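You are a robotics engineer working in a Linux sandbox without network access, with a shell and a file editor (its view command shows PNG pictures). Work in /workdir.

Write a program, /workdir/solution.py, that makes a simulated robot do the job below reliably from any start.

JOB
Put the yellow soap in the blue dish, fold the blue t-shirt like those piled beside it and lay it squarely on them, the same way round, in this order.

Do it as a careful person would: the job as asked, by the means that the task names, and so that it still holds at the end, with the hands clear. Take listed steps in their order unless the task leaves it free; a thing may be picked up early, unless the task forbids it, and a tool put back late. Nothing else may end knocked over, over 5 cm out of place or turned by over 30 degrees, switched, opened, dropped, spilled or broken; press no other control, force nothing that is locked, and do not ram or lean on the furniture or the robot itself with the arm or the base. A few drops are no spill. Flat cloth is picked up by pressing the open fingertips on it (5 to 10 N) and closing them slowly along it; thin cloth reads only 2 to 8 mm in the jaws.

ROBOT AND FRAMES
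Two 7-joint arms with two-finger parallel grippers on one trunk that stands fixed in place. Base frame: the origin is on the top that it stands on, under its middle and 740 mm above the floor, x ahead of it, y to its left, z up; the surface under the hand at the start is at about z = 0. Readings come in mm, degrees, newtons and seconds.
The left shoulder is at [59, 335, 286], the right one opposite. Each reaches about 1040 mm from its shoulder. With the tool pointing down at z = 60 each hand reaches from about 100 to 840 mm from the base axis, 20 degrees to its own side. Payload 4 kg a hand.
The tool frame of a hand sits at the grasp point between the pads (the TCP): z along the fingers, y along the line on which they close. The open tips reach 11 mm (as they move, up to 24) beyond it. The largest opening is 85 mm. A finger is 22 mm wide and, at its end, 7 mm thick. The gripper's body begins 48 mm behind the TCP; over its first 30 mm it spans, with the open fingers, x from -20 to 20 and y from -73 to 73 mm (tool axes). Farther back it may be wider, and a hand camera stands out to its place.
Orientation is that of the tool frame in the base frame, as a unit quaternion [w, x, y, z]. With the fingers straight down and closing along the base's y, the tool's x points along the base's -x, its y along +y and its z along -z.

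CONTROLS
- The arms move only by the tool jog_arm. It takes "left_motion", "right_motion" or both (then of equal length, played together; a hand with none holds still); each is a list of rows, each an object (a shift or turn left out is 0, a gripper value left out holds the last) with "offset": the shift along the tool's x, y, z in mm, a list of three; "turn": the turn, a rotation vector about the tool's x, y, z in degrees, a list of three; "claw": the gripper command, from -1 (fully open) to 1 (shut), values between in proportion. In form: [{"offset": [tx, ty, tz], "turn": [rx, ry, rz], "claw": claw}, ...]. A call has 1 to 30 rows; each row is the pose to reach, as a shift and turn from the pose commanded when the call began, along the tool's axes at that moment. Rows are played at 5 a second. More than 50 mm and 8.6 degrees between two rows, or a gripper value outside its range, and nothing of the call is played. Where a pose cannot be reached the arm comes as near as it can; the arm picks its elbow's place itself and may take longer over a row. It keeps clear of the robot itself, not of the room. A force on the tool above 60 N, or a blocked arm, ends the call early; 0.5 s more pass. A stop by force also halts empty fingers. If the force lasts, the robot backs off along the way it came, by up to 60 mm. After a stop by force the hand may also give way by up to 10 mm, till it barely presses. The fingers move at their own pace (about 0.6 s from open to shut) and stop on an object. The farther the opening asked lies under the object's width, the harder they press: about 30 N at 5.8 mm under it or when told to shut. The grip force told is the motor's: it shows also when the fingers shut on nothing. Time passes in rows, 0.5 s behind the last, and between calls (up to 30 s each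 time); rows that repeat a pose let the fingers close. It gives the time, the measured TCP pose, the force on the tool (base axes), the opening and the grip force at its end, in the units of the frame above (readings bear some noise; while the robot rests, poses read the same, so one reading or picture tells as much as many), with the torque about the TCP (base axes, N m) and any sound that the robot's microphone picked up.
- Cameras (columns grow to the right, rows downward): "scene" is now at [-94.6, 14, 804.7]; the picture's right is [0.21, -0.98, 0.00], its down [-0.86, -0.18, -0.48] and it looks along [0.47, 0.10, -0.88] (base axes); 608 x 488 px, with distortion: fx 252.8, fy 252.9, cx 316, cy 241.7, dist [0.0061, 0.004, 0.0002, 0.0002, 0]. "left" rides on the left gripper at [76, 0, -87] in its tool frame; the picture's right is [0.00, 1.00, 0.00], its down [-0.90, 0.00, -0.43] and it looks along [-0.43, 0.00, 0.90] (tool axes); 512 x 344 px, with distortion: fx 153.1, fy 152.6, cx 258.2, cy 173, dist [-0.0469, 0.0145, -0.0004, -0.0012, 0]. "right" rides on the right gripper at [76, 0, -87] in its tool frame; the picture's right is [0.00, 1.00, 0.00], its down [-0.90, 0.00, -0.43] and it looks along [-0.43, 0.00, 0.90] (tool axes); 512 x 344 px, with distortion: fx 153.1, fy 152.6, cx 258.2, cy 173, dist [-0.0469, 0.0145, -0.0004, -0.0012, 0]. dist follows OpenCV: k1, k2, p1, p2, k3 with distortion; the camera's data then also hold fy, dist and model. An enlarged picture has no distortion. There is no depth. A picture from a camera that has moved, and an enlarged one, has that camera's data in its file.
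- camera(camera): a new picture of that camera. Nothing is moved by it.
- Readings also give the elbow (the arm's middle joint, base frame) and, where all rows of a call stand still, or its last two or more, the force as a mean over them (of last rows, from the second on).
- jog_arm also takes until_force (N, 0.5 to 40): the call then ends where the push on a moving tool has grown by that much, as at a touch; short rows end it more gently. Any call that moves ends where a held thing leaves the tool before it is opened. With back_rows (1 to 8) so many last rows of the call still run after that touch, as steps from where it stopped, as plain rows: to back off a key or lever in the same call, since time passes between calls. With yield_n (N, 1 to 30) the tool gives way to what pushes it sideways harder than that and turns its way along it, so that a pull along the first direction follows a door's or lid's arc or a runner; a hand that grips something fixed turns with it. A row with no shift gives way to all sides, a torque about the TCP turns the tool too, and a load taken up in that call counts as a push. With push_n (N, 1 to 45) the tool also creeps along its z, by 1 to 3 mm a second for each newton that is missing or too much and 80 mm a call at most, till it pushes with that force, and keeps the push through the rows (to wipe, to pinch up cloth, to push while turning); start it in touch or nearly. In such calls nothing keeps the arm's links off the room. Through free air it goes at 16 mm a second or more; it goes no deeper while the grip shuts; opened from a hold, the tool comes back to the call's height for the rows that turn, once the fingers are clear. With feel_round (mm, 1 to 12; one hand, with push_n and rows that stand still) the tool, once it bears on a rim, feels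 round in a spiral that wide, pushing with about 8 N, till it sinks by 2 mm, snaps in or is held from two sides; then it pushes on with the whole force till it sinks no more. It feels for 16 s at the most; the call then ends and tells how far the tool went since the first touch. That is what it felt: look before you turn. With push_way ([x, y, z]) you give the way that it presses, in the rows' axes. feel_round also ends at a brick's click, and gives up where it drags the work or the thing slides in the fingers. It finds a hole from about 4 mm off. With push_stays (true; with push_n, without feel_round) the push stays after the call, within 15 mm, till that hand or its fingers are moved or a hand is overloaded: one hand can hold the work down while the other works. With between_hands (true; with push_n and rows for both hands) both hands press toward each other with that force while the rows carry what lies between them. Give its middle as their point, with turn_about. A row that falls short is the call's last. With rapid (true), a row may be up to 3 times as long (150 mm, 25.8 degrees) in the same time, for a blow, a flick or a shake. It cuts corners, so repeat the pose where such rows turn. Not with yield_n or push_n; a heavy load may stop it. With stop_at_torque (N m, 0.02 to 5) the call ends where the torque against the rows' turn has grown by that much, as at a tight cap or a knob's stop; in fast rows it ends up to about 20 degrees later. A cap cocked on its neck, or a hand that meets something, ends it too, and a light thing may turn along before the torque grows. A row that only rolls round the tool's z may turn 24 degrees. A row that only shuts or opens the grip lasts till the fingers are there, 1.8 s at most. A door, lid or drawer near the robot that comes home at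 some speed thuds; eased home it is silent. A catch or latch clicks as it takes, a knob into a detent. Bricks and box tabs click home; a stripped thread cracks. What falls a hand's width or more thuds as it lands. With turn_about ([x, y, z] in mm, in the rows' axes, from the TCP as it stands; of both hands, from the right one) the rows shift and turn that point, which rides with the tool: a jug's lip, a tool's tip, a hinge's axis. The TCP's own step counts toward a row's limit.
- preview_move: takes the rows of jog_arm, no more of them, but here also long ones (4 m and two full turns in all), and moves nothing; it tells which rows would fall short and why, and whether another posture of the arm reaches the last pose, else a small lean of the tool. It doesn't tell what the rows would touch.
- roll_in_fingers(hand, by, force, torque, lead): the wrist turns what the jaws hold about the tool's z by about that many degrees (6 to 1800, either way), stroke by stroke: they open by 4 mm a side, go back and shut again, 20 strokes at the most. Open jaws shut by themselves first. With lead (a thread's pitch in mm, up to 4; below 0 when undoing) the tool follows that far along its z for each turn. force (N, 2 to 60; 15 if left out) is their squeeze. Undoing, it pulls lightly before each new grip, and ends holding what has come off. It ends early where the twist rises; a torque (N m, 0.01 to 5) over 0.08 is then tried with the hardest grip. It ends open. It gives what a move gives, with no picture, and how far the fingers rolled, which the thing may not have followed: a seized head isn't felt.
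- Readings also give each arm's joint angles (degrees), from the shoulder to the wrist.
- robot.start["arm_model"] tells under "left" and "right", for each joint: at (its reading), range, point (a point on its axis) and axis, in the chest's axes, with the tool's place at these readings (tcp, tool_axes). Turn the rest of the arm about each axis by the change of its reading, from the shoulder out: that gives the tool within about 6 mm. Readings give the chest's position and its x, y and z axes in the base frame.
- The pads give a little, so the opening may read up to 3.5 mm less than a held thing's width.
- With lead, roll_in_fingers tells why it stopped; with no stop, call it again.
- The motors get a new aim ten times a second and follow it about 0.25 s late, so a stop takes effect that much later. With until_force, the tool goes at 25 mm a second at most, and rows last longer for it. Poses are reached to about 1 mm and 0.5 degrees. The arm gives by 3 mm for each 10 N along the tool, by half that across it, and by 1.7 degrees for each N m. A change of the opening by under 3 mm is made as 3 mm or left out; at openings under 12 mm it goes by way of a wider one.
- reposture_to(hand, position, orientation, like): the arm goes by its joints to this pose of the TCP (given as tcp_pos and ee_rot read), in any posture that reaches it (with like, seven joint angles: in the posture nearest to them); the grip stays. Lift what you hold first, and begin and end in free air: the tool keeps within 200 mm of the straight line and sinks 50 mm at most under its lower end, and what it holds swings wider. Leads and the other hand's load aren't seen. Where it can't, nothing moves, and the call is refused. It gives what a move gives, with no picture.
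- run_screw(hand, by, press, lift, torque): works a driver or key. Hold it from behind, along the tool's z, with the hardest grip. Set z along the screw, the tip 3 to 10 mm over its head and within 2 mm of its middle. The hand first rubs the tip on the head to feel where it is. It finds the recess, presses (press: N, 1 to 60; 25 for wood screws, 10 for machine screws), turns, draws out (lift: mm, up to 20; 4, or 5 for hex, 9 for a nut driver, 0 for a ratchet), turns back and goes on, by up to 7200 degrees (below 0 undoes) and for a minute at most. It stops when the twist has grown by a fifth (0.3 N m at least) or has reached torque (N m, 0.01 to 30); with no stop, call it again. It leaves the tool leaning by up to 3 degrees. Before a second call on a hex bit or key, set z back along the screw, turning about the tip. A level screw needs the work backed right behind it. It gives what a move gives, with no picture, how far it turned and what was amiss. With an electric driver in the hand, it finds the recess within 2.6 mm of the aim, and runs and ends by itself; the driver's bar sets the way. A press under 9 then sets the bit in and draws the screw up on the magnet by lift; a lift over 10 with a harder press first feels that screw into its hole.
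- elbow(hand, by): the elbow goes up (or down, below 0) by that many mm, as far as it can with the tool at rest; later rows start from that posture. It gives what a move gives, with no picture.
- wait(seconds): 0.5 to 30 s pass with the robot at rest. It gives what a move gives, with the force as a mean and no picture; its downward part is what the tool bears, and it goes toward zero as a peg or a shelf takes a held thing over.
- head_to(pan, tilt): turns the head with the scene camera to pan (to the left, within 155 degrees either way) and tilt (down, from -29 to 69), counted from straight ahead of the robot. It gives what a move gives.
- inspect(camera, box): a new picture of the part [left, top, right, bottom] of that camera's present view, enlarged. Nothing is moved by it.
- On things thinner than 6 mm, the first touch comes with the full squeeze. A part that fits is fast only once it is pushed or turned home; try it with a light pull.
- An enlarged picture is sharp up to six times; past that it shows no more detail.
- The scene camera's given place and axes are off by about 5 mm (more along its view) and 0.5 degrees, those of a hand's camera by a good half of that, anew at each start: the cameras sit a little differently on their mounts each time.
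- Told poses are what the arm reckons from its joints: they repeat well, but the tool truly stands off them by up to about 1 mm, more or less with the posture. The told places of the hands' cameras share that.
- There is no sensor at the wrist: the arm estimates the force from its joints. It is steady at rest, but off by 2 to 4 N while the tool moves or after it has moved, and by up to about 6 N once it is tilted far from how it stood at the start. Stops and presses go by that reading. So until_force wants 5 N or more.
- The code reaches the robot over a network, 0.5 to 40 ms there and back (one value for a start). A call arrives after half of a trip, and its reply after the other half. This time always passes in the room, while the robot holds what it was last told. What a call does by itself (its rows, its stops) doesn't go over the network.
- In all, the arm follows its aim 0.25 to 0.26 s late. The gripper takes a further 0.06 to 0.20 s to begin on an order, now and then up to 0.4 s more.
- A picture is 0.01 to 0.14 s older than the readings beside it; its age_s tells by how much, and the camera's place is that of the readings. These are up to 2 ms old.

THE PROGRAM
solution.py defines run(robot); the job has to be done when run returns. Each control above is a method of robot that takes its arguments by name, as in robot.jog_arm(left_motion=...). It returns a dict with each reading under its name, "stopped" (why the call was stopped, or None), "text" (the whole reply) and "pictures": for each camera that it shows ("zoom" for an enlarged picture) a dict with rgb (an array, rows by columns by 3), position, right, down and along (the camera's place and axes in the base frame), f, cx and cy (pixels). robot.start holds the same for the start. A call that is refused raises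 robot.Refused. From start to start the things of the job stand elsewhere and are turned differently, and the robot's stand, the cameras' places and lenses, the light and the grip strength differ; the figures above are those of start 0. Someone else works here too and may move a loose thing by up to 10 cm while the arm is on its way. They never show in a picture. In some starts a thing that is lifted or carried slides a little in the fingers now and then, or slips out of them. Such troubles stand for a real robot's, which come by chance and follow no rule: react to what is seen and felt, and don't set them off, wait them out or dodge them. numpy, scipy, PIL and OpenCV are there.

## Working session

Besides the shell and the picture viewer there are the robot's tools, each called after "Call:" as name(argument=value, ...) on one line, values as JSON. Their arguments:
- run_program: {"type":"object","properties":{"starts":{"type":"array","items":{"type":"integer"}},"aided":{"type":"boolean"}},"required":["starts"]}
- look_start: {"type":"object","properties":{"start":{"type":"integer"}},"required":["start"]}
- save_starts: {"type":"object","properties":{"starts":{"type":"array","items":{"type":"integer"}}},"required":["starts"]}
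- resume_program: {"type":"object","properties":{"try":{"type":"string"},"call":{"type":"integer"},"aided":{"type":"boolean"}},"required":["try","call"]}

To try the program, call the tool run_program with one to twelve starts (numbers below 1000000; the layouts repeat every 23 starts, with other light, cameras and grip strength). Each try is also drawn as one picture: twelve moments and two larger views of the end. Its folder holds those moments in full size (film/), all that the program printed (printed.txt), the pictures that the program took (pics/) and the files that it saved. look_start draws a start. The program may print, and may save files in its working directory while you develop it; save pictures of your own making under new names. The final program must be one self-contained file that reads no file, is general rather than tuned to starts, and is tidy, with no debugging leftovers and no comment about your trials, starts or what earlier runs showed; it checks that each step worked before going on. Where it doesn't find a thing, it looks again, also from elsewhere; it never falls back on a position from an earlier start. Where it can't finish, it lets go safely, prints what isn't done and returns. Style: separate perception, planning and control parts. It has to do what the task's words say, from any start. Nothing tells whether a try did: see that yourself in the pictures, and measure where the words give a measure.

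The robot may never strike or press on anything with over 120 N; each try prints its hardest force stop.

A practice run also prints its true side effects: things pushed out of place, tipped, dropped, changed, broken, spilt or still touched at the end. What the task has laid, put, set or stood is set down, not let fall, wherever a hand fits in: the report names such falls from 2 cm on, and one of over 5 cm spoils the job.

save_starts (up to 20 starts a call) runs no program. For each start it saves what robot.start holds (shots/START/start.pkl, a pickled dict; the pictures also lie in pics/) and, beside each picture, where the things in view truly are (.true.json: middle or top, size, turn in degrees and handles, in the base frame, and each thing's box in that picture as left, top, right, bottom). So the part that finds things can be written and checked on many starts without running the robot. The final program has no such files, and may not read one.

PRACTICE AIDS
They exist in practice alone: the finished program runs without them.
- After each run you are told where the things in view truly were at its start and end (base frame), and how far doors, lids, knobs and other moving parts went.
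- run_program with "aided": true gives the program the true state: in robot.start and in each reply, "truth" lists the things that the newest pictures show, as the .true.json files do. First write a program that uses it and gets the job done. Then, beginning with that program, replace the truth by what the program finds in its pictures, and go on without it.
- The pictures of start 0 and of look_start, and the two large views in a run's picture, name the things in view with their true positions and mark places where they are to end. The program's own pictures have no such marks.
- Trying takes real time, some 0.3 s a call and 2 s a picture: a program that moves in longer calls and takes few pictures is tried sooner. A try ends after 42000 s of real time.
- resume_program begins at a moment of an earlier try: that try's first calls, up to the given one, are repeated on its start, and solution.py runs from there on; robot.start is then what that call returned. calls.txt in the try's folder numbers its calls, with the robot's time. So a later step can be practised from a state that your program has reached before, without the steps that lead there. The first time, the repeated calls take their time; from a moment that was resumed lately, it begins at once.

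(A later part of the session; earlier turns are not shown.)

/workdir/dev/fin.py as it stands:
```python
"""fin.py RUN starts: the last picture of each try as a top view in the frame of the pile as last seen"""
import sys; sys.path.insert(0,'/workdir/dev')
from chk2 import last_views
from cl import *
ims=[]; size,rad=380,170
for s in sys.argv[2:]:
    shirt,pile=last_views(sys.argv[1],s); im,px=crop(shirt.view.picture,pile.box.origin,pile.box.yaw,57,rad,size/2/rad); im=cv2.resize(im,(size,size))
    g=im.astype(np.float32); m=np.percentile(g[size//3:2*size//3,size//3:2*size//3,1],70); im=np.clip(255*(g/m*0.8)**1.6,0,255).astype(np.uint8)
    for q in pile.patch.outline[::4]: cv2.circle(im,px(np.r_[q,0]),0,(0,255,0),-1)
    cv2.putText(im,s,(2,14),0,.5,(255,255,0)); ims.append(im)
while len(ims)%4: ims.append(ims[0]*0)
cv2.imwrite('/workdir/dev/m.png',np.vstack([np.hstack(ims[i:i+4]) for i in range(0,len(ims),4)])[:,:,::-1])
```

```bash
cd /workdir && sed -n 860,1300p solution.py
```

```text
class Rig:
    """The robot's controls, in terms of poses in the base frame."""

    def __init__(self, robot):
        self.robot, self.readings = robot, robot.start
        self.arms = {hand: Arm(robot.start, hand) for hand in HANDS}
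        self.camera_errors = {}

    def pose(self, hand):
        w, x, y, z = self.readings[hand + '_ee_rot']
        return Pose(np.array(self.readings[hand + '_tcp_pos'], float), Rotation.from_quat([x, y, z, w]))

    def poses(self):
        return {hand: self.pose(hand) for hand in HANDS}

    def joints(self):
        return {hand: np.array(self.readings[hand + '_joint angles'], float) for hand in HANDS}

    def opening(self, hand):
        return self.readings[hand + '_grip_width']

    def view(self, hand, height):
        """What this hand's camera sees now, as a top view of the plane at this height."""
        balls = [ball for other, joints in self.joints().items()
                 for ball in list(zip(self.arms[other].balls(joints), BALL_RADII))[:20 if other == hand else None]]
        picture = self.robot.camera(camera=hand)['pictures'][hand]
        error = self.pose(hand).rotation.apply(self.camera_errors.get(hand, np.zeros(3)))
        return TopView({**picture, 'position': picture['position'] - error}, balls, height)

    def overview(self, height):
        """What the head's camera sees now, as a top view of the plane at this height."""
        return TopView(self.robot.camera(camera='scene')['pictures']['scene'], [], height, WHOLE_PICTURE)

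    def row(self, hand, goal):
        start = self.pose(hand)
        back = start.rotation.inv()
        row = {'offset': back.apply(goal.position - start.position).tolist(),
               'turn': (back * goal.rotation).as_rotvec(degrees=True).tolist()}
        if goal.opening is not None:
            row['claw'] = float(np.clip(1 - 2 * goal.opening / FULL_OPENING, -1, 1))
        return row

    def move(self, paths, step=45.0, **options):
        """Take the hands along their paths together. Gives why they were stopped, or None."""
        rows = in_steps(self.poses(), paths, step)
        while count := len(next(iter(rows.values()))):
            count = math.ceil(count / math.ceil(count / MAX_ROWS))
            motions = {hand + '_motion': [self.row(hand, pose) for pose in rows[hand][:count]] for hand in rows}
            self.readings = self.robot.jog_arm(**motions, **options)
            if self.readings['stopped']:
                return self.readings['stopped']
            miss = max(np.linalg.norm(self.pose(hand).position - rows[hand][count - 1].position) for hand in rows)
            if miss > 20 and 'push_n' not in options:
                return OUT_OF_REACH
            rows = in_steps(self.poses(), {hand: rows[hand][count:] for hand in rows}, 49.0, 8.5)
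        return None

    def must_move(self, paths, step=45.0):
        if stopped := self.move(paths, step):
            raise Failure(stopped)

    def lift_clear(self):
        """Raise the hands that are low, straight up."""
        for _ in range(3):
            low = {hand: [pose.shifted((TRAVEL_HEIGHT - pose.position[2]) * UP)]
                   for hand, pose in self.poses().items() if pose.position[2] < TRAVEL_HEIGHT - 15}
            if low:
                self.move(low)

    def take_posture(self, hand, pose, joints):
        if np.abs(self.joints()[hand] - joints).max() > POSTURE_TOLERANCE:
            x, y, z, w = pose.rotation.as_quat().tolist()
            with contextlib.suppress(self.robot.Refused):
                self.readings = self.robot.reposture_to(hand=hand, position=pose.position.tolist(),
                                                        orientation=[w, x, y, z], like=joints.tolist())

    def travel(self, hand, trip, sweep):
        """Take one hand through the air to the start of its sweep. Tells whether it is ready to follow it."""
        now, goal = self.pose(hand), sweep.path[0]
        if np.linalg.norm(now.position - goal.position) > 3 or now.angle_to(goal) > 2:
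            self.take_posture(hand, trip.path[0], trip.joints[0])
            self.move({hand: trip.path + [goal]}, 49.0)
        self.take_posture(hand, goal, sweep.joints[0])
        ahead = self.arms[hand].sweep(self.joints()[hand], sweep.path)
        return (np.linalg.norm(self.pose(hand).position - goal.position) < 8
                and ahead is not None and ahead.room > min(sweep.room - SAFE_ROOM, 0))

    def approach(self, paths, may_flip=True):
        """Bring the hands to the starts of their paths, a hand without one to rest."""
        count = len(next(iter(paths.values())))
        paths = {hand: paths.get(hand) or [rest_pose(self.arms[hand])] * count for hand in HANDS}
        self.lift_clear()
        sweeps, room = choose_postures(self.arms, self.joints(), paths, may_flip)
        if room < -10:
            raise Failure('the arms cannot reach there')
        for attempt in range(3):
            trips, way = choose_trips(self.arms, self.joints(), self.poses(), sweeps)
            if attempt or way < min(SAFE_ROOM, room - 5):
                self.withdraw()
                trips, _ = choose_trips(self.arms, self.joints(), self.poses(), sweeps)
            if all(self.travel(hand, trip, sweeps[hand]) for hand, trip in trips.items()):
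                return
        raise Failure('the arms found no way there')

    def withdraw(self):
        """Take both hands to their places of rest."""
        self.lift_clear()
        paths = {hand: [rest_pose(self.arms[hand])] for hand in HANDS}
        sweeps, _ = choose_postures(self.arms, self.joints(), paths, may_flip=False)
        if sweeps is None:
            raise Failure('the arms cannot reach their places of rest')
        for hand, trip in choose_trips(self.arms, self.joints(), self.poses(), sweeps)[0].items():
            self.travel(hand, trip, sweeps[hand])

    def look(self, hand, spot, distance, height, facing=None):
        """A top view of the plane at this height, from this far above the spot."""
        self.approach({hand: [camera_pose(self.arms[hand], spot, height + distance, facing)]}, may_flip=False)
        return self.view(hand, height)

    def feel_down(self, hand, depth, step=4.0):
        """Lower the hand by this much at most. Tells whether it met something."""
        return self.move({hand: [self.pose(hand).shifted(-depth * UP)]}, step, until_force=6) is not None

    def let_go(self, hands=HANDS, opening=60.0):
        """Open the fingers where they are, and go up."""
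        self.move({hand: [self.pose(hand).shifted(0, max(opening, self.opening(hand)))] * 2 for hand in hands})
        self.lift_clear()

    def set_down(self):
        """Lower whatever a hand still holds until it rests, and let go of it."""
        holding = [hand for hand in HANDS if self.opening(hand) > 1.0 and self.readings[hand + '_finger_force'] > 1.5]
        if holding:
            depth = min(self.pose(hand).position[2] for hand in holding) - 30
            self.move({hand: [self.pose(hand).shifted(-max(depth, 0) * UP)] for hand in holding}, 5.0, until_force=6)
            self.let_go(holding)

    def stage(self, paths, name):
        """The poses of this stage of a move of cloth, with the fingers in the order in which they are now."""
        stages = {hand: getattr(path, name) for hand, path in paths.items()}
        return {hand: [pose.flipped() for pose in poses] if poses[0].angle_to(self.pose(hand)) > 90 else poses
                for hand, poses in stages.items()}

    def holds_cloth(self, hand):
        return 1.0 < self.opening(hand) < 25.0

    def reach_cloth(self, paths):
        """Bring the fingertips down on the cloth."""
        self.approach({hand: path.outline() for hand, path in paths.items()})
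        self.must_move(self.stage(paths, 'reach'), 30.0)

    def take_cloth(self, paths):
        """Pinch the cloth and lift it a little. Unless every hand then has a good hold, all let go again."""
        self.move(self.stage(paths, 'pinch'), push_n=PINCH_PRESS)
        if all(map(self.holds_cloth, paths)):
            self.carry(self.stage(paths, 'lift'))
        if all(map(self.holds_cloth, paths)):
            return True
        self.let_go(paths)
        return False

    def put_cloth(self, paths):
        self.carry(self.stage(paths, 'carry'))
        if any(map(self.holds_cloth, paths)):
            self.move(self.stage(paths, 'release'), 25.0)
        else:
            self.let_go(paths)

    def move_cloth(self, paths):
        self.reach_cloth(paths)
        if self.take_cloth(paths):
            self.put_cloth(paths)

    def carry(self, paths):
        """Follow the paths for as long as a hand holds the cloth, leaving out poses that cannot be reached."""
        while stopped := self.move(paths, 35.0):
            holding = [hand for hand in paths if self.holds_cloth(hand)]
            if not holding:
                return
            if len(holding) == len(paths) and stopped != OUT_OF_REACH:
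                raise Failure(stopped)
            done = 1 + np.argmin([np.linalg.norm(pose.position - self.pose(holding[0]).position)
                                  for pose in paths[holding[0]]])
            if done == len(paths[holding[0]]):
                return
            paths = {hand: path[done:] for hand, path in paths.items()}

    def slide_cloth(self, paths):
        """Press the open fingertips on the cloth, and take it along over the table."""
        self.reach_cloth(paths)
        self.move(self.stage(paths, 'carry'), push_n=TURN_PRESS)
        self.lift_clear()


# ======================================================================== the job

LOOKOUTS = ((340, 470), (320, 0), (340, -470), (180, 640), (430, 230), (430, -230), (180, -640))
LOOKOUT_HEIGHT, LOOKING_REACH, PILE_DISTANCE = 500.0, 520.0, 350.0
LARGEST_CAMERA_ERROR = 15.0
TRIES, SOAP_TRIES = 4, 12


def hand_for(spot):
    return 'left' if spot[1] > 180 else 'right'


class Job:
    def __init__(self, robot):
        self.rig = Rig(robot)
        self.survey = []
        self.pile = self.cloth = self.shirt_yaw = self.hem_line = None

    # ------------------------------------------------------------ looking

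    def leads(self, find, height, hint):
        """Places worth a close look: the hint, then what pictures from high up show, the earlier ones first."""
        if hint is not None:
            yield hint
        fresh = (self.look_out(np.array([*spot, 0.0])) for spot in LOOKOUTS)
        for view in itertools.chain(list(self.survey), fresh):
            if sighting := find(view.at(height)):
                yield sighting.box.origin

    def look_out(self, spot):
        self.survey.insert(0, self.rig.look(hand_for(spot), spot, LOOKOUT_HEIGHT, 0.0))
        return self.survey[0]

    def viewer(self, spot):
        """The hand to look at the spot with: the one whose camera is calibrated, if it can get there."""
        return next((hand for hand in self.rig.camera_errors
                     if np.linalg.norm(flat(spot - self.rig.arms[hand].shoulder)) < LOOKING_REACH), hand_for(spot))

    def locate(self, name, find, height, distance, hint=None, facing=None):
        """See the whole thing from right above it."""
        for spot in self.leads(find, height, hint):
            for attempt in range(3):
                try:
                    view = self.rig.look(self.viewer(spot), spot, distance * (1 + 0.07 * attempt), height, facing)
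                except Failure:
                    break
                if (sighting := find(view)) is None:
                    break
                if sighting.patch.whole and np.linalg.norm(sighting.box.origin - flat(spot)) < 0.25 * distance:
                    return sighting
                spot = sighting.box.origin
        raise Failure(f'the {name} was not found')

    def locate_pile(self):
        height = self.pile.top if self.pile else PILE_GUESS
        sighting = self.locate('pile', find_pile, height - PILE_EDGE, PILE_DISTANCE, self.pile and self.pile.origin)
        self.pile = replace(sighting.box, top=height)
        return sighting

    def locate_cloth(self, height, distance, hint=None, facing=0.0):
        self.cloth = self.locate('blue t-shirt', find_cloth, height, distance, hint, facing)
        return self.cloth.patch

    def measure_pile(self):
        """Find the pile, and feel how high it is."""
        sighting = self.locate_pile()
        hand, spot = hand_for(self.pile.origin), self.pile.point(0.2 * self.pile.length, 0)
        above = fingertip_pose(spot + (PILE_GUESS + 45) * UP, np.cross(spot - self.rig.arms[hand].shoulder, UP), 0)
        self.rig.approach({hand: [above.shifted(60 * UP), above]})
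        self.rig.must_move({hand: [replace(self.rig.pose(hand), position=above.position)]})
        if not self.rig.feel_down(hand, PILE_GUESS + 40):
            raise Failure('the top of the pile was not felt')
        top = self.rig.pose(hand).position[2] - above.position[2] + PILE_GUESS + 45
        self.pile = replace((find_pile(sighting.view.at(top - PILE_EDGE)) or sighting).box, top=top)

    def calibrate_camera(self):
        """Two looks at the pile, the hand turned opposite ways, disagree by twice the error in the camera's place."""
        spot, hand = self.pile.origin, hand_for(self.pile.origin)
        outward = azimuth(spot - self.rig.arms[hand].shoulder)
        with contextlib.suppress(Failure):
            first, second = (find_pile(self.rig.look(hand, spot, PILE_DISTANCE, self.pile.top - PILE_EDGE, facing))
                             for facing in (outward + 90, outward - 90))
            if first and second and first.patch.whole and second.patch.whole:
                error = (second.box.origin - first.box.origin) / 2
                if np.linalg.norm(error) < LARGEST_CAMERA_ERROR:
                    self.rig.camera_errors[hand] = self.rig.pose(hand).rotation.inv().apply(error)

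    # ------------------------------------------------------------ the soap

    def put_soap_in_dish(self):
        self.measure_pile()
        self.calibrate_camera()
        dish_spot = soap_spot = None
        for _ in range(SOAP_TRIES):
            dish = self.locate('dish', find_dish, DISH_TOP, 210, dish_spot)
            if soap_lies_in(dish):
                return
            if nearby := find_soap(dish.view.at(SOAP_TOP)):
                soap_spot = nearby.box.origin
            soap = self.locate('soap', find_soap, SOAP_TOP, 200, soap_spot).box
            dish_spot, soap_spot = dish.box.origin, soap.origin
            hand = hand_for(soap.origin)
            outward = azimuth(dish_spot - self.rig.arms[hand].shoulder)
            dish = dish.box.facing(outward + np.clip(wrap(azimuth(dish_spot - soap_spot) - outward), -45, 45))
            if soap := self.pick_soap(hand, soap.facing(outward + wrap(dish.yaw - outward) / 2), dish):
                self.place_soap(hand, soap, dish)
        raise Failure('the soap did not come to lie in the dish')

    def pick_soap(self, hand, soap, dish):
        """Gives where the bar lay, if it is now in the fingers."""
        rig = self.rig
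        rig.approach({hand: [camera_pose(rig.arms[hand], soap.origin, 210, soap.yaw)]}, may_flip=False)
        rig.must_move({hand: [camera_pose(rig.arms[hand], soap.origin, 175, soap.yaw)] * 2})
        again = find_soap(rig.view(hand, SOAP_TOP))
        if again is None or not again.patch.whole or abs(wrap(again.box.yaw - soap.yaw, 180)) > 30:
            return None
        soap = again.box.facing(soap.yaw)
        opening = min(soap.width + (12 if dish.outside(soap.origin) < 10 else 24), FULL_OPENING)
        rig.must_move({hand: [replace(soap_hold(soap, height, soap.width), opening=opening) for height in (70, 48)]})
        rig.feel_down(hand, 48 - SOAP_GRIP_HEIGHT)
        rig.move({hand: [rig.pose(hand).shifted(0, 0)] * 2})
        if not 0.5 * soap.width < rig.opening(hand) < soap.width + 8:
            rig.let_go([hand], opening)
            return None
        return soap

    def place_soap(self, hand, soap, dish):
        """Carry the bar low, see that the dish is still there, and feel the bar down into it, or else back."""
        rig, width = self.rig, self.rig.opening(hand)
        gripped = rig.pose(hand).position[2] - soap_hold(soap, 0, width).position[2]
        high = gripped + soap_lift(soap, dish, self.pile)
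        short_of_dish = soap_hold(dish, high, width).shifted(-(CAMERA_OFFSET[0] + 5) * dish.along)
        if not rig.move({hand: [soap_hold(soap, high, width), short_of_dish, short_of_dish]}, 30.0):
            goal = dish if dish_is_at(rig.view(hand, DISH_TOP), dish) else soap
            rig.move({hand: [soap_hold(goal, high, width), soap_hold(goal, gripped + 32, width)]}, 25.0)
        if rig.opening(hand) > width - 10:
            rig.feel_down(hand, rig.pose(hand).position[2] - soap_hold(dish, 2, width).position[2], 3.0)
        rig.let_go([hand], width + 9)

    # ------------------------------------------------------------ the shirt

    def fold_shirt(self):
        self.fold_sides()
        self.fold_hem()

    def fold_sides(self):
        """Fold both sides in, to a little under the pile's width, as the folds spread when the shirt is lifted.

        The first fold also draws the shirt in between the arms.
        """
        outline = self.locate_cloth(3, 540).outline
        yaw = mirror_axis(outline)
        left, right = (side_edge(outline, Frame(np.zeros(3), yaw), side) for side in (1, -1))
        body = Frame((left.origin + right.origin) / 2, left.yaw + wrap(right.yaw - left.yaw) / 2)
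        self.shirt_yaw, self.hem_line = body.yaw, body.origin[0]
        neck = body.point(body.local(outline)[:, 0].min(), 0)
        first = -1 if neck[1] > 0 else 1
        flap = body.local(left.origin)[1] - (self.pile.width - SPREAD) / 2
        self.fold_side(first, flap, first * 10 - neck[1])
        self.fold_side(-first, flap, 0.0)

    def fold_side(self, side, flap, drag):
        """Fold in a flap this wide, having drawn the shirt to the left by `drag`."""
        def edge_on(which):
            edge = side_edge(self.cloth.patch.outline, Frame(np.zeros(3), self.shirt_yaw), which)
            return Frame(edge.point(-self.pile.length, 0), edge.yaw)

        near, far = edge_on(side), edge_on(-side)
        remaining, skew = far.local(near.origin)[1] - side * flap, wrap(near.yaw - far.yaw)
        goal = far.origin[1] + drag
        for _ in range(TRIES):
            outline, far = self.cloth.patch.outline, edge_on(-side)
            shift = np.array([0, goal - far.origin[1] if drag else 0, 0])
            corner, cuff = find_hem_corner(outline, self.shirt_yaw, side), find_cuff(outline, self.shirt_yaw, side)
            paths = plan_side_fold(corner, cuff, Frame(far.point(0, remaining), far.yaw + skew), side, shift)
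            if not paths:
                return
            self.rig.move_cloth(paths)
            self.locate_cloth(6, 540, far.point(0, remaining / 2) + shift)
        raise Failure('a side of the shirt did not stay folded')

    def fold_hem(self):
        """Fold the strip in half. The head's camera tells how it swings as it is drawn ahead, before the fold."""
        for _ in range(TRIES):
            strip, outline = fit_box(self.cloth.patch, self.shirt_yaw), self.cloth.patch.outline
            paths = plan_hem_fold(strip, outline)
            self.rig.reach_cloth(paths)
            before = self.rig.overview(8)
            if self.rig.take_cloth(paths):
                self.rig.put_cloth(plan_hem_fold(strip, outline, find_swing(before, self.rig.overview(8), strip)))
            outline = self.locate_cloth(12, 380, strip.point(-strip.length / 8, 0)).outline
            self.shirt_yaw = strip.yaw
            if np.ptp(strip.local(outline)[:, 0]) < 1.4 * self.pile.length:
                return
        raise Failure('the hem did not stay folded')

    def pile_shirt(self):
        self.turn_packet()
        pile = self.lay_packet()
        if fault := find_fault(self.cloth, pile):
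            raise Failure(fault)

    def turn_packet(self):
        """Turn the folded shirt on the table, so that its folded edge faces the robot."""
        hand = OTHER[hand_for(self.pile.origin)]
        packet = fit_packet(self.cloth.patch, self.shirt_yaw)
        goal = np.array([self.hem_line - packet.length / 2 - 10, 100 * np.sign(self.pile.origin[1]), 0])
        angle = -SIDE[hand] * 180 - packet.yaw
        for _ in range(TRIES):
            self.rig.slide_cloth({hand: plan_turn(packet, goal, angle)})
            packet = fit_packet(self.locate_cloth(12, 380, goal), -0.1 * angle)
            angle, self.shirt_yaw = -packet.yaw, packet.yaw
            if abs(angle) < 15 and np.linalg.norm(packet.origin - goal) < 40:
                return
        raise Failure('the folded shirt could not be turned')

    def lay_packet(self):
        """Take the folded shirt over to the pile. Gives the last sighting of the bare pile."""
        for _ in range(TRIES):
            pile = self.locate_pile()
            packet, outline = fit_packet(self.cloth.patch, self.shirt_yaw), self.cloth.patch.outline
            self.rig.move_cloth(choose_lay(self.rig.arms, self.rig.joints(), packet, outline, self.pile))
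            self.locate_cloth(self.pile.top + 16, 330, self.pile.origin, facing=None)
            if self.pile.outside(self.cloth.box.origin) < 0:
                return pile
            left_behind = fit_packet(self.locate_cloth(12, 380, packet.origin), packet.yaw)
            if np.linalg.norm(left_behind.origin - packet.origin) > 50:
                raise Failure('the folded shirt slipped out on the way')
        raise Failure('the folded shirt could not be gripped')


def run(robot):
    job = Job(robot)
    steps = [('putting the soap in the dish', job.put_soap_in_dish), ('folding the t-shirt', job.fold_shirt),
             ('laying the t-shirt squarely on the pile', job.pile_shirt)]
    try:
        while steps:
            steps[0][1]()
            steps.pop(0)
    except (Failure, robot.Refused) as why:
        print(f"Not done: {', '.join(name for name, _ in steps)} ({why}).")
    finally:
        for tidy_up in (job.rig.set_down, job.rig.withdraw):
            with contextlib.suppress(Failure, robot.Refused):
                tidy_up()
```

Call:
run_program(starts=[272,273,274,275,276,277,278,279,280,281,282])

```text
start 272: the program ran to its end; ended at 364 s after 123 calls; force stops 0; side effects: none; picture: runs/052_start272/film.png
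truly, at the start (base frame, mm): yellow soap middle [530.0, 360.0, 15.0], turned 65.0 degrees; stain soap dish top [495.0, 570.0, 4.0], turned 90.0 degrees; blue t-shirt middle [301.0, 69.0, 2.0], its own corners (two of the hem, then the upper outer ends) [[547.0, 270.0, 2.0], [573.0, -94.0, 3.0], [194.0, -213.0, 3.0], [155.0, 334.0, 3.0]], the middle of its top edge [78.0, 54.0, 2.0], 100% lying open; blue dish middle [495.0, 570.0, 11.0], turned 90.0 degrees; folded red t-shirt middle [248.0, 544.0, 31.0], turned 105.0 degrees; folded white t-shirt middle [246.0, 546.0, 10.0], turned 103.0 degrees
truly, at the end (base frame, mm): yellow soap middle [493.0, 572.0, 19.0], turned 180.0 degrees; stain soap dish top [494.0, 570.0, 4.0], turned 90.0 degrees; blue t-shirt middle [259.0, 550.0, 57.0], its own corners (two of the hem, then the upper outer ends) [[175.0, 494.0, 51.0], [165.0, 563.0, 49.0], [224.0, 490.0, 75.0], [202.0, 583.0, 58.0]], the middle of its top edge [145.0, 514.0, 43.0], 26% lying open; folded red t-shirt middle [248.0, 544.0, 31.0], turned 105.0 degrees; blue dish middle [494.0, 570.0, 11.0], turned 90.0 degrees; folded white t-shirt middle [246.0, 546.0, 10.0], turned 103.0 degrees

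start 273: the program ran to its end; ended at 361 s after 121 calls; force stops 0; side effects: none; picture: runs/052_start273/film.png
truly, at the start (base frame, mm): yellow soap middle [452.0, 440.0, 15.0], turned 101.0 degrees; stain soap dish top [495.0, 570.0, 4.0], turned 90.0 degrees; blue t-shirt middle [301.0, 69.0, 2.0], its own corners (two of the hem, then the upper outer ends) [[547.0, 269.0, 2.0], [573.0, -94.0, 3.0], [193.0, -213.0, 3.0], [155.0, 334.0, 3.0]], the middle of its top edge [78.0, 54.0, 2.0], 100% lying open; blue dish middle [495.0, 570.0, 11.0], turned 90.0 degrees; folded red t-shirt middle [205.0, 520.0, 31.0], turned 89.0 degrees; folded white t-shirt middle [208.0, 529.0, 10.0], turned 87.0 degrees
truly, at the end (base frame, mm): yellow soap middle [494.0, 568.0, 19.0], turned -180.0 degrees; stain soap dish top [495.0, 570.0, 4.0], turned 90.0 degrees; blue t-shirt middle [215.0, 522.0, 56.0], its own corners (two of the hem, then the upper outer ends) [[96.0, 485.0, 45.0], [114.0, 591.0, 48.0], [167.0, 479.0, 70.0], [164.0, 565.0, 53.0]], the middle of its top edge [97.0, 513.0, 44.0], 26% lying open; blue dish middle [495.0, 570.0, 11.0], turned 90.0 degrees; folded red t-shirt middle [205.0, 520.0, 31.0], turned 89.0 degrees; folded white t-shirt middle [208.0, 529.0, 10.0], turned 87.0 degrees

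start 274: the program ran to its end; ended at 359 s after 121 calls; force stops 0; side effects: none; picture: runs/052_start274/film.png
truly, at the start (base frame, mm): yellow soap middle [493.0, 419.0, 15.0], turned 85.0 degrees; stain soap dish top [495.0, 570.0, 4.0], turned 90.0 degrees; blue t-shirt middle [301.0, 69.0, 2.0], its own corners (two of the hem, then the upper outer ends) [[547.0, 270.0, 2.0], [573.0, -94.0, 3.0], [194.0, -213.0, 3.0], [155.0, 334.0, 3.0]], the middle of its top edge [78.0, 54.0, 2.0], 100% lying open; blue dish middle [495.0, 570.0, 11.0], turned 90.0 degrees; folded red t-shirt middle [207.0, 522.0, 31.0], turned 81.0 degrees; folded white t-shirt middle [210.0, 537.0, 10.0], turned 78.0 degrees
truly, at the end (base frame, mm): yellow soap middle [496.0, 568.0, 19.0], turned 180.0 degrees; stain soap dish top [495.0, 570.0, 4.0], turned 90.0 degrees; blue t-shirt middle [218.0, 521.0, 56.0], its own corners (two of the hem, then the upper outer ends) [[105.0, 492.0, 46.0], [136.0, 584.0, 49.0], [157.0, 487.0, 67.0], [183.0, 576.0, 55.0]], the middle of its top edge [96.0, 540.0, 43.0], 27% lying open; blue dish middle [495.0, 570.0, 11.0], turned 90.0 degrees; folded red t-shirt middle [207.0, 522.0, 31.0], turned 81.0 degrees; folded white t-shirt middle [210.0, 537.0, 10.0], turned 78.0 degrees

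start 275: the program ran to its end; ended at 383 s after 137 calls; force stops 0; side effects: none; picture: runs/052_start275/film.png
truly, at the start (base frame, mm): yellow soap middle [470.0, 406.0, 15.0], turned 125.0 degrees; stain soap dish top [495.0, 570.0, 4.0], turned 90.0 degrees; blue t-shirt middle [301.0, 69.0, 2.0], its own corners (two of the hem, then the upper outer ends) [[547.0, 270.0, 2.0], [573.0, -94.0, 3.0], [194.0, -213.0, 3.0], [155.0, 334.0, 3.0]], the middle of its top edge [78.0, 54.0, 2.0], 100% lying open; blue dish middle [495.0, 570.0, 11.0], turned 90.0 degrees; folded red t-shirt middle [249.0, 484.0, 31.0], turned 87.0 degrees; folded white t-shirt middle [251.0, 495.0, 10.0], turned 84.0 degrees
truly, at the end (base frame, mm): yellow soap middle [492.0, 570.0, 19.0], turned -180.0 degrees; stain soap dish top [493.0, 570.0, 4.0], turned 90.0 degrees; blue t-shirt middle [255.0, 485.0, 56.0], its own corners (two of the hem, then the upper outer ends) [[156.0, 463.0, 46.0], [165.0, 534.0, 50.0], [204.0, 446.0, 73.0], [200.0, 534.0, 51.0]], the middle of its top edge [126.0, 495.0, 39.0], 27% lying open; folded red t-shirt middle [249.0, 484.0, 31.0], turned 87.0 degrees; folded white t-shirt middle [251.0, 495.0, 10.0], turned 84.0 degrees; blue dish middle [493.0, 570.0, 11.0], turned 90.0 degrees

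start 276: the program ran to its end; ended at 372 s after 123 calls; force stops 0; side effects: none; picture: runs/052_start276/film.png
truly, at the start (base frame, mm): yellow soap middle [492.0, 411.0, 15.0], turned 65.0 degrees; stain soap dish top [495.0, 570.0, 4.0], turned 90.0 degrees; blue t-shirt middle [301.0, 69.0, 2.0], its own corners (two of the hem, then the upper outer ends) [[547.0, 270.0, 2.0], [573.0, -94.0, 3.0], [194.0, -213.0, 3.0], [155.0, 334.0, 3.0]], the middle of its top edge [78.0, 54.0, 2.0], 100% lying open; blue dish middle [495.0, 570.0, 11.0], turned 90.0 degrees; folded red t-shirt middle [199.0, 526.0, 31.0], turned 95.0 degrees; folded white t-shirt middle [197.0, 531.0, 10.0], turned 92.0 degrees
truly, at the end (base frame, mm): yellow soap middle [492.0, 573.0, 19.0], turned 180.0 degrees; stain soap dish top [493.0, 570.0, 4.0], turned 90.0 degrees; blue t-shirt middle [200.0, 526.0, 55.0], its own corners (two of the hem, then the upper outer ends) [[94.0, 470.0, 51.0], [105.0, 570.0, 51.0], [161.0, 473.0, 71.0], [150.0, 562.0, 55.0]], the middle of its top edge [76.0, 523.0, 39.0], 27% lying open; blue dish middle [493.0, 570.0, 11.0], turned 90.0 degrees; folded red t-shirt middle [199.0, 526.0, 31.0], turned 95.0 degrees; folded white t-shirt middle [197.0, 531.0, 10.0], turned 92.0 degrees

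start 277: the program ran to its end; ended at 342 s after 121 calls; force stops 0; side effects: none; picture: runs/052_start277/film.png
truly, at the start (base frame, mm): yellow soap middle [456.0, 457.0, 15.0], turned 105.0 degrees; stain soap dish top [495.0, 570.0, 4.0], turned 90.0 degrees; blue t-shirt middle [301.0, 69.0, 2.0], its own corners (two of the hem, then the upper outer ends) [[547.0, 269.0, 2.0], [573.0, -94.0, 3.0], [193.0, -213.0, 3.0], [155.0, 334.0, 3.0]], the middle of its top edge [78.0, 54.0, 2.0], 100% lying open; blue dish middle [495.0, 570.0, 11.0], turned 90.0 degrees; folded red t-shirt middle [231.0, 545.0, 31.0], turned 98.0 degrees; folded white t-shirt middle [228.0, 548.0, 10.0], turned 96.0 degrees
truly, at the end (base frame, mm): yellow soap middle [493.0, 571.0, 19.0], turned 180.0 degrees; stain soap dish top [494.0, 570.0, 4.0], turned 90.0 degrees; blue t-shirt middle [237.0, 550.0, 57.0], its own corners (two of the hem, then the upper outer ends) [[150.0, 494.0, 48.0], [123.0, 606.0, 51.0], [197.0, 491.0, 75.0], [186.0, 592.0, 57.0]], the middle of its top edge [116.0, 557.0, 43.0], 26% lying open; folded red t-shirt middle [231.0, 545.0, 31.0], turned 98.0 degrees; blue dish middle [494.0, 570.0, 11.0], turned 90.0 degrees; folded white t-shirt middle [228.0, 548.0, 10.0], turned 96.0 degrees
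Not done: laying the t-shirt squarely on the pile (a part of it sticks out).

start 278: the program ran to its end; ended at 340 s after 121 calls; force stops 0; side effects: none; picture: runs/052_start278/film.png
truly, at the start (base frame, mm): yellow soap middle [479.0, 376.0, 15.0], turned 100.0 degrees; stain soap dish top [495.0, 570.0, 4.0], turned 90.0 degrees; blue t-shirt middle [301.0, 69.0, 2.0], its own corners (two of the hem, then the upper outer ends) [[547.0, 269.0, 2.0], [573.0, -94.0, 3.0], [193.0, -213.0, 3.0], [155.0, 334.0, 3.0]], the middle of its top edge [78.0, 54.0, 2.0], 100% lying open; folded red t-shirt middle [266.0, 541.0, 31.0], turned 76.0 degrees; blue dish middle [495.0, 570.0, 11.0], turned 90.0 degrees; folded white t-shirt middle [270.0, 552.0, 10.0], turned 73.0 degrees
truly, at the end (base frame, mm): yellow soap middle [495.0, 568.0, 19.0], turned 180.0 degrees; stain soap dish top [495.0, 570.0, 4.0], turned 90.0 degrees; blue t-shirt middle [276.0, 538.0, 55.0], its own corners (two of the hem, then the upper outer ends) [[180.0, 529.0, 60.0], [204.0, 612.0, 45.0], [201.0, 509.0, 68.0], [240.0, 581.0, 56.0]], the middle of its top edge [148.0, 554.0, 40.0], 28% lying open; folded red t-shirt middle [266.0, 541.0, 31.0], turned 76.0 degrees; folded white t-shirt middle [270.0, 552.0, 10.0], turned 73.0 degrees; blue dish middle [495.0, 570.0, 11.0], turned 90.0 degrees

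start 279: the program ran to its end; ended at 347 s after 121 calls; force stops 0; side effects: none; picture: runs/052_start279/film.png
truly, at the start (base frame, mm): yellow soap middle [528.0, 432.0, 15.0], turned 123.0 degrees; stain soap dish top [495.0, 570.0, 4.0], turned 90.0 degrees; blue t-shirt middle [301.0, 69.0, 2.0], its own corners (two of the hem, then the upper outer ends) [[547.0, 270.0, 2.0], [573.0, -94.0, 3.0], [194.0, -213.0, 3.0], [155.0, 334.0, 3.0]], the middle of its top edge [78.0, 54.0, 2.0], 100% lying open; folded red t-shirt middle [264.0, 534.0, 31.0], turned 68.0 degrees; folded white t-shirt middle [269.0, 538.0, 10.0], turned 66.0 degrees; blue dish middle [495.0, 570.0, 11.0], turned 90.0 degrees
truly, at the end (base frame, mm): yellow soap middle [495.0, 568.0, 19.0], turned 180.0 degrees; stain soap dish top [495.0, 570.0, 4.0], turned 90.0 degrees; blue t-shirt middle [274.0, 531.0, 54.0], its own corners (two of the hem, then the upper outer ends) [[149.0, 535.0, 57.0], [188.0, 625.0, 49.0], [215.0, 498.0, 58.0], [257.0, 603.0, 53.0]], the middle of its top edge [157.0, 574.0, 46.0], 26% lying open; folded red t-shirt middle [264.0, 534.0, 31.0], turned 68.0 degrees; folded white t-shirt middle [269.0, 538.0, 10.0], turned 66.0 degrees; blue dish middle [495.0, 570.0, 11.0], turned 90.0 degrees

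start 280: the program ran to its end; ended at 357 s after 122 calls; force stops 0; side effects: none; picture: runs/052_start280/film.png
truly, at the start (base frame, mm): yellow soap middle [401.0, 341.0, 15.0], turned 95.0 degrees; stain soap dish top [495.0, 570.0, 4.0], turned 90.0 degrees; blue t-shirt middle [301.0, 69.0, 2.0], its own corners (two of the hem, then the upper outer ends) [[547.0, 269.0, 2.0], [573.0, -94.0, 3.0], [193.0, -213.0, 3.0], [155.0, 334.0, 3.0]], the middle of its top edge [78.0, 54.0, 2.0], 100% lying open; folded red t-shirt middle [231.0, 537.0, 31.0], turned 82.0 degrees; folded white t-shirt middle [234.0, 552.0, 10.0], turned 79.0 degrees; blue dish middle [495.0, 570.0, 11.0], turned 90.0 degrees
truly, at the end (base frame, mm): yellow soap middle [494.0, 572.0, 19.0], turned -180.0 degrees; stain soap dish top [495.0, 570.0, 4.0], turned 90.0 degrees; blue t-shirt middle [247.0, 536.0, 55.0], its own corners (two of the hem, then the upper outer ends) [[126.0, 493.0, 48.0], [143.0, 591.0, 46.0], [202.0, 497.0, 73.0], [210.0, 591.0, 55.0]], the middle of its top edge [128.0, 566.0, 43.0], 28% lying open; folded red t-shirt middle [231.0, 537.0, 31.0], turned 82.0 degrees; blue dish middle [495.0, 570.0, 11.0], turned 90.0 degrees; folded white t-shirt middle [234.0, 552.0, 10.0], turned 79.0 degrees

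start 281: the program ran to its end; ended at 364 s after 123 calls; force stops 0; side effects: none; picture: runs/052_start281/film.png
truly, at the start (base frame, mm): yellow soap middle [496.0, 413.0, 15.0], turned 75.0 degrees; stain soap dish top [495.0, 570.0, 4.0], turned 90.0 degrees; blue t-shirt middle [301.0, 69.0, 2.0], its own corners (two of the hem, then the upper outer ends) [[547.0, 269.0, 2.0], [573.0, -94.0, 3.0], [193.0, -213.0, 3.0], [155.0, 334.0, 3.0]], the middle of its top edge [78.0, 54.0, 2.0], 100% lying open; folded red t-shirt middle [248.0, 542.0, 31.0], turned 122.0 degrees; blue dish middle [495.0, 570.0, 11.0], turned 90.0 degrees; folded white t-shirt middle [246.0, 550.0, 10.0], turned 119.0 degrees
truly, at the end (base frame, mm): yellow soap middle [497.0, 567.0, 19.0], turned 180.0 degrees; stain soap dish top [496.0, 570.0, 4.0], turned 90.0 degrees; blue t-shirt middle [252.0, 551.0, 56.0], its own corners (two of the hem, then the upper outer ends) [[195.0, 450.0, 46.0], [158.0, 532.0, 48.0], [216.0, 487.0, 68.0], [185.0, 572.0, 65.0]], the middle of its top edge [136.0, 492.0, 42.0], 27% lying open; folded red t-shirt middle [248.0, 542.0, 31.0], turned 122.0 degrees; blue dish middle [496.0, 570.0, 11.0], turned 90.0 degrees; folded white t-shirt middle [246.0, 550.0, 10.0], turned 119.0 degrees

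start 282: the program ran to its end; ended at 344 s after 121 calls; force stops 0; side effects: none; picture: runs/052_start282/film.png
truly, at the start (base frame, mm): yellow soap middle [500.0, 337.0, 15.0], turned 95.0 degrees; stain soap dish top [495.0, 570.0, 4.0], turned 90.0 degrees; blue t-shirt middle [301.0, 69.0, 2.0], its own corners (two of the hem, then the upper outer ends) [[547.0, 270.0, 2.0], [573.0, -94.0, 3.0], [194.0, -213.0, 3.0], [155.0, 334.0, 3.0]], the middle of its top edge [78.0, 54.0, 2.0], 100% lying open; blue dish middle [495.0, 570.0, 11.0], turned 90.0 degrees; folded red t-shirt middle [268.0, 514.0, 31.0], turned 75.0 degrees; folded white t-shirt middle [272.0, 524.0, 10.0], turned 72.0 degrees
truly, at the end (base frame, mm): yellow soap middle [493.0, 570.0, 19.0], turned 180.0 degrees; stain soap dish top [494.0, 570.0, 4.0], turned 90.0 degrees; blue t-shirt middle [278.0, 511.0, 55.0], its own corners (two of the hem, then the upper outer ends) [[146.0, 490.0, 46.0], [182.0, 589.0, 48.0], [215.0, 475.0, 58.0], [250.0, 577.0, 51.0]], the middle of its top edge [162.0, 541.0, 44.0], 26% lying open; folded red t-shirt middle [268.0, 514.0, 31.0], turned 75.0 degrees; folded white t-shirt middle [272.0, 524.0, 10.0], turned 72.0 degrees; blue dish middle [494.0, 570.0, 11.0], turned 90.0 degrees
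```

```bash
cd /workdir && md5sum solution.py && python dev/chk2.py 052 272 273 274 275 276 277 278 279 280 281 282; python dev/shape.py 052; python dev/fin.py 052 272 273 274 275 276 277 278 279 280 281 282
```

```text
583ab2320d1371628ebe86b524aad88e  solution.py
272 pile [236, 215] low [-2, 6] high [6, 2] size [8, -4] fit [233, 200] [0, -10] yaw 1 stick 6 None
273 pile [231, 210] low [-2, 1] high [8, 9] size [9, 9] fit [229, 202] [0, -5] yaw 1 stick 13 None
274 pile [237, 213] low [-4, -1] high [9, 2] size [13, 3] fit [238, 203] [5, -6] yaw -1 stick 8 None
275 pile [242, 219] low [-6, 6] high [3, 3] size [9, -3] fit [245, 208] [6, -6] yaw 0 stick 5 None
276 pile [234, 214] low [-11, -3] high [6, 2] size [17, 5] fit [239, 206] [8, -3] yaw 0 stick 8 None
277 pile [233, 214] low [-5, -1] high [9, 10] size [14, 11] fit [233, 205] [2, -3] yaw -8 stick 16 a part of it sticks out
278 pile [237, 214] low [-8, -4] high [8, 6] size [16, 10] fit [242, 207] [8, -2] yaw 3 stick 12 None
279 pile [238, 214] low [-9, 2] high [13, 0] size [22, -3] fit [248, 202] [14, -8] yaw 1 stick 7 None
280 pile [239, 217] low [1, -3] high [12, 5] size [11, 8] fit [239, 212] [4, 0] yaw 0 stick 9 None
281 pile [236, 213] low [-8, 6] high [6, 7] size [14, 2] fit [239, 198] [6, -10] yaw -4 stick 12 None
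282 pile [237, 213] low [-3, -1] high [7, -5] size [10, -4] fit [236, 196] [3, -12] yaw 1 stick 8 None
052 272    194    199    209     10      5      1      6     88      6      8     -4
052 273    188    202    216      9     19      1     13     87      9      9      9
052 274    193    205    214     10     12     -1      8     87      9     13      3
052 275    197    208    215      6     12     -0      5     91      6      9     -3
052 276    192    206    218     16     10     -0      8     89     11     17      5
052 277    193    207    223      7     23     -8     16     85     10     14     11
052 278    191    211    218     14     13      3     12     85      8     16     10
052 279    202    202    207      4      2      1      7     89     13     22     -3
052 280    199    218    222     14     10     -0      9     88     12     11      8
052 281    190    204    206      0     16     -4     12     89      8     14      2
052 282    187    198    207     13      7      1      8     88      7     10     -4
         wfold   wmid   wcol flareR flareL   skew  stick   fill   edge   dlen   dwid
mean     193.2  205.5  214.2    9.3   11.7   -0.5    9.3   88.0    9.0   12.9    3.1
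sd         4.4    5.5    5.8    4.6    5.8    2.8    3.2    1.6    2.4    4.1    5.6
```

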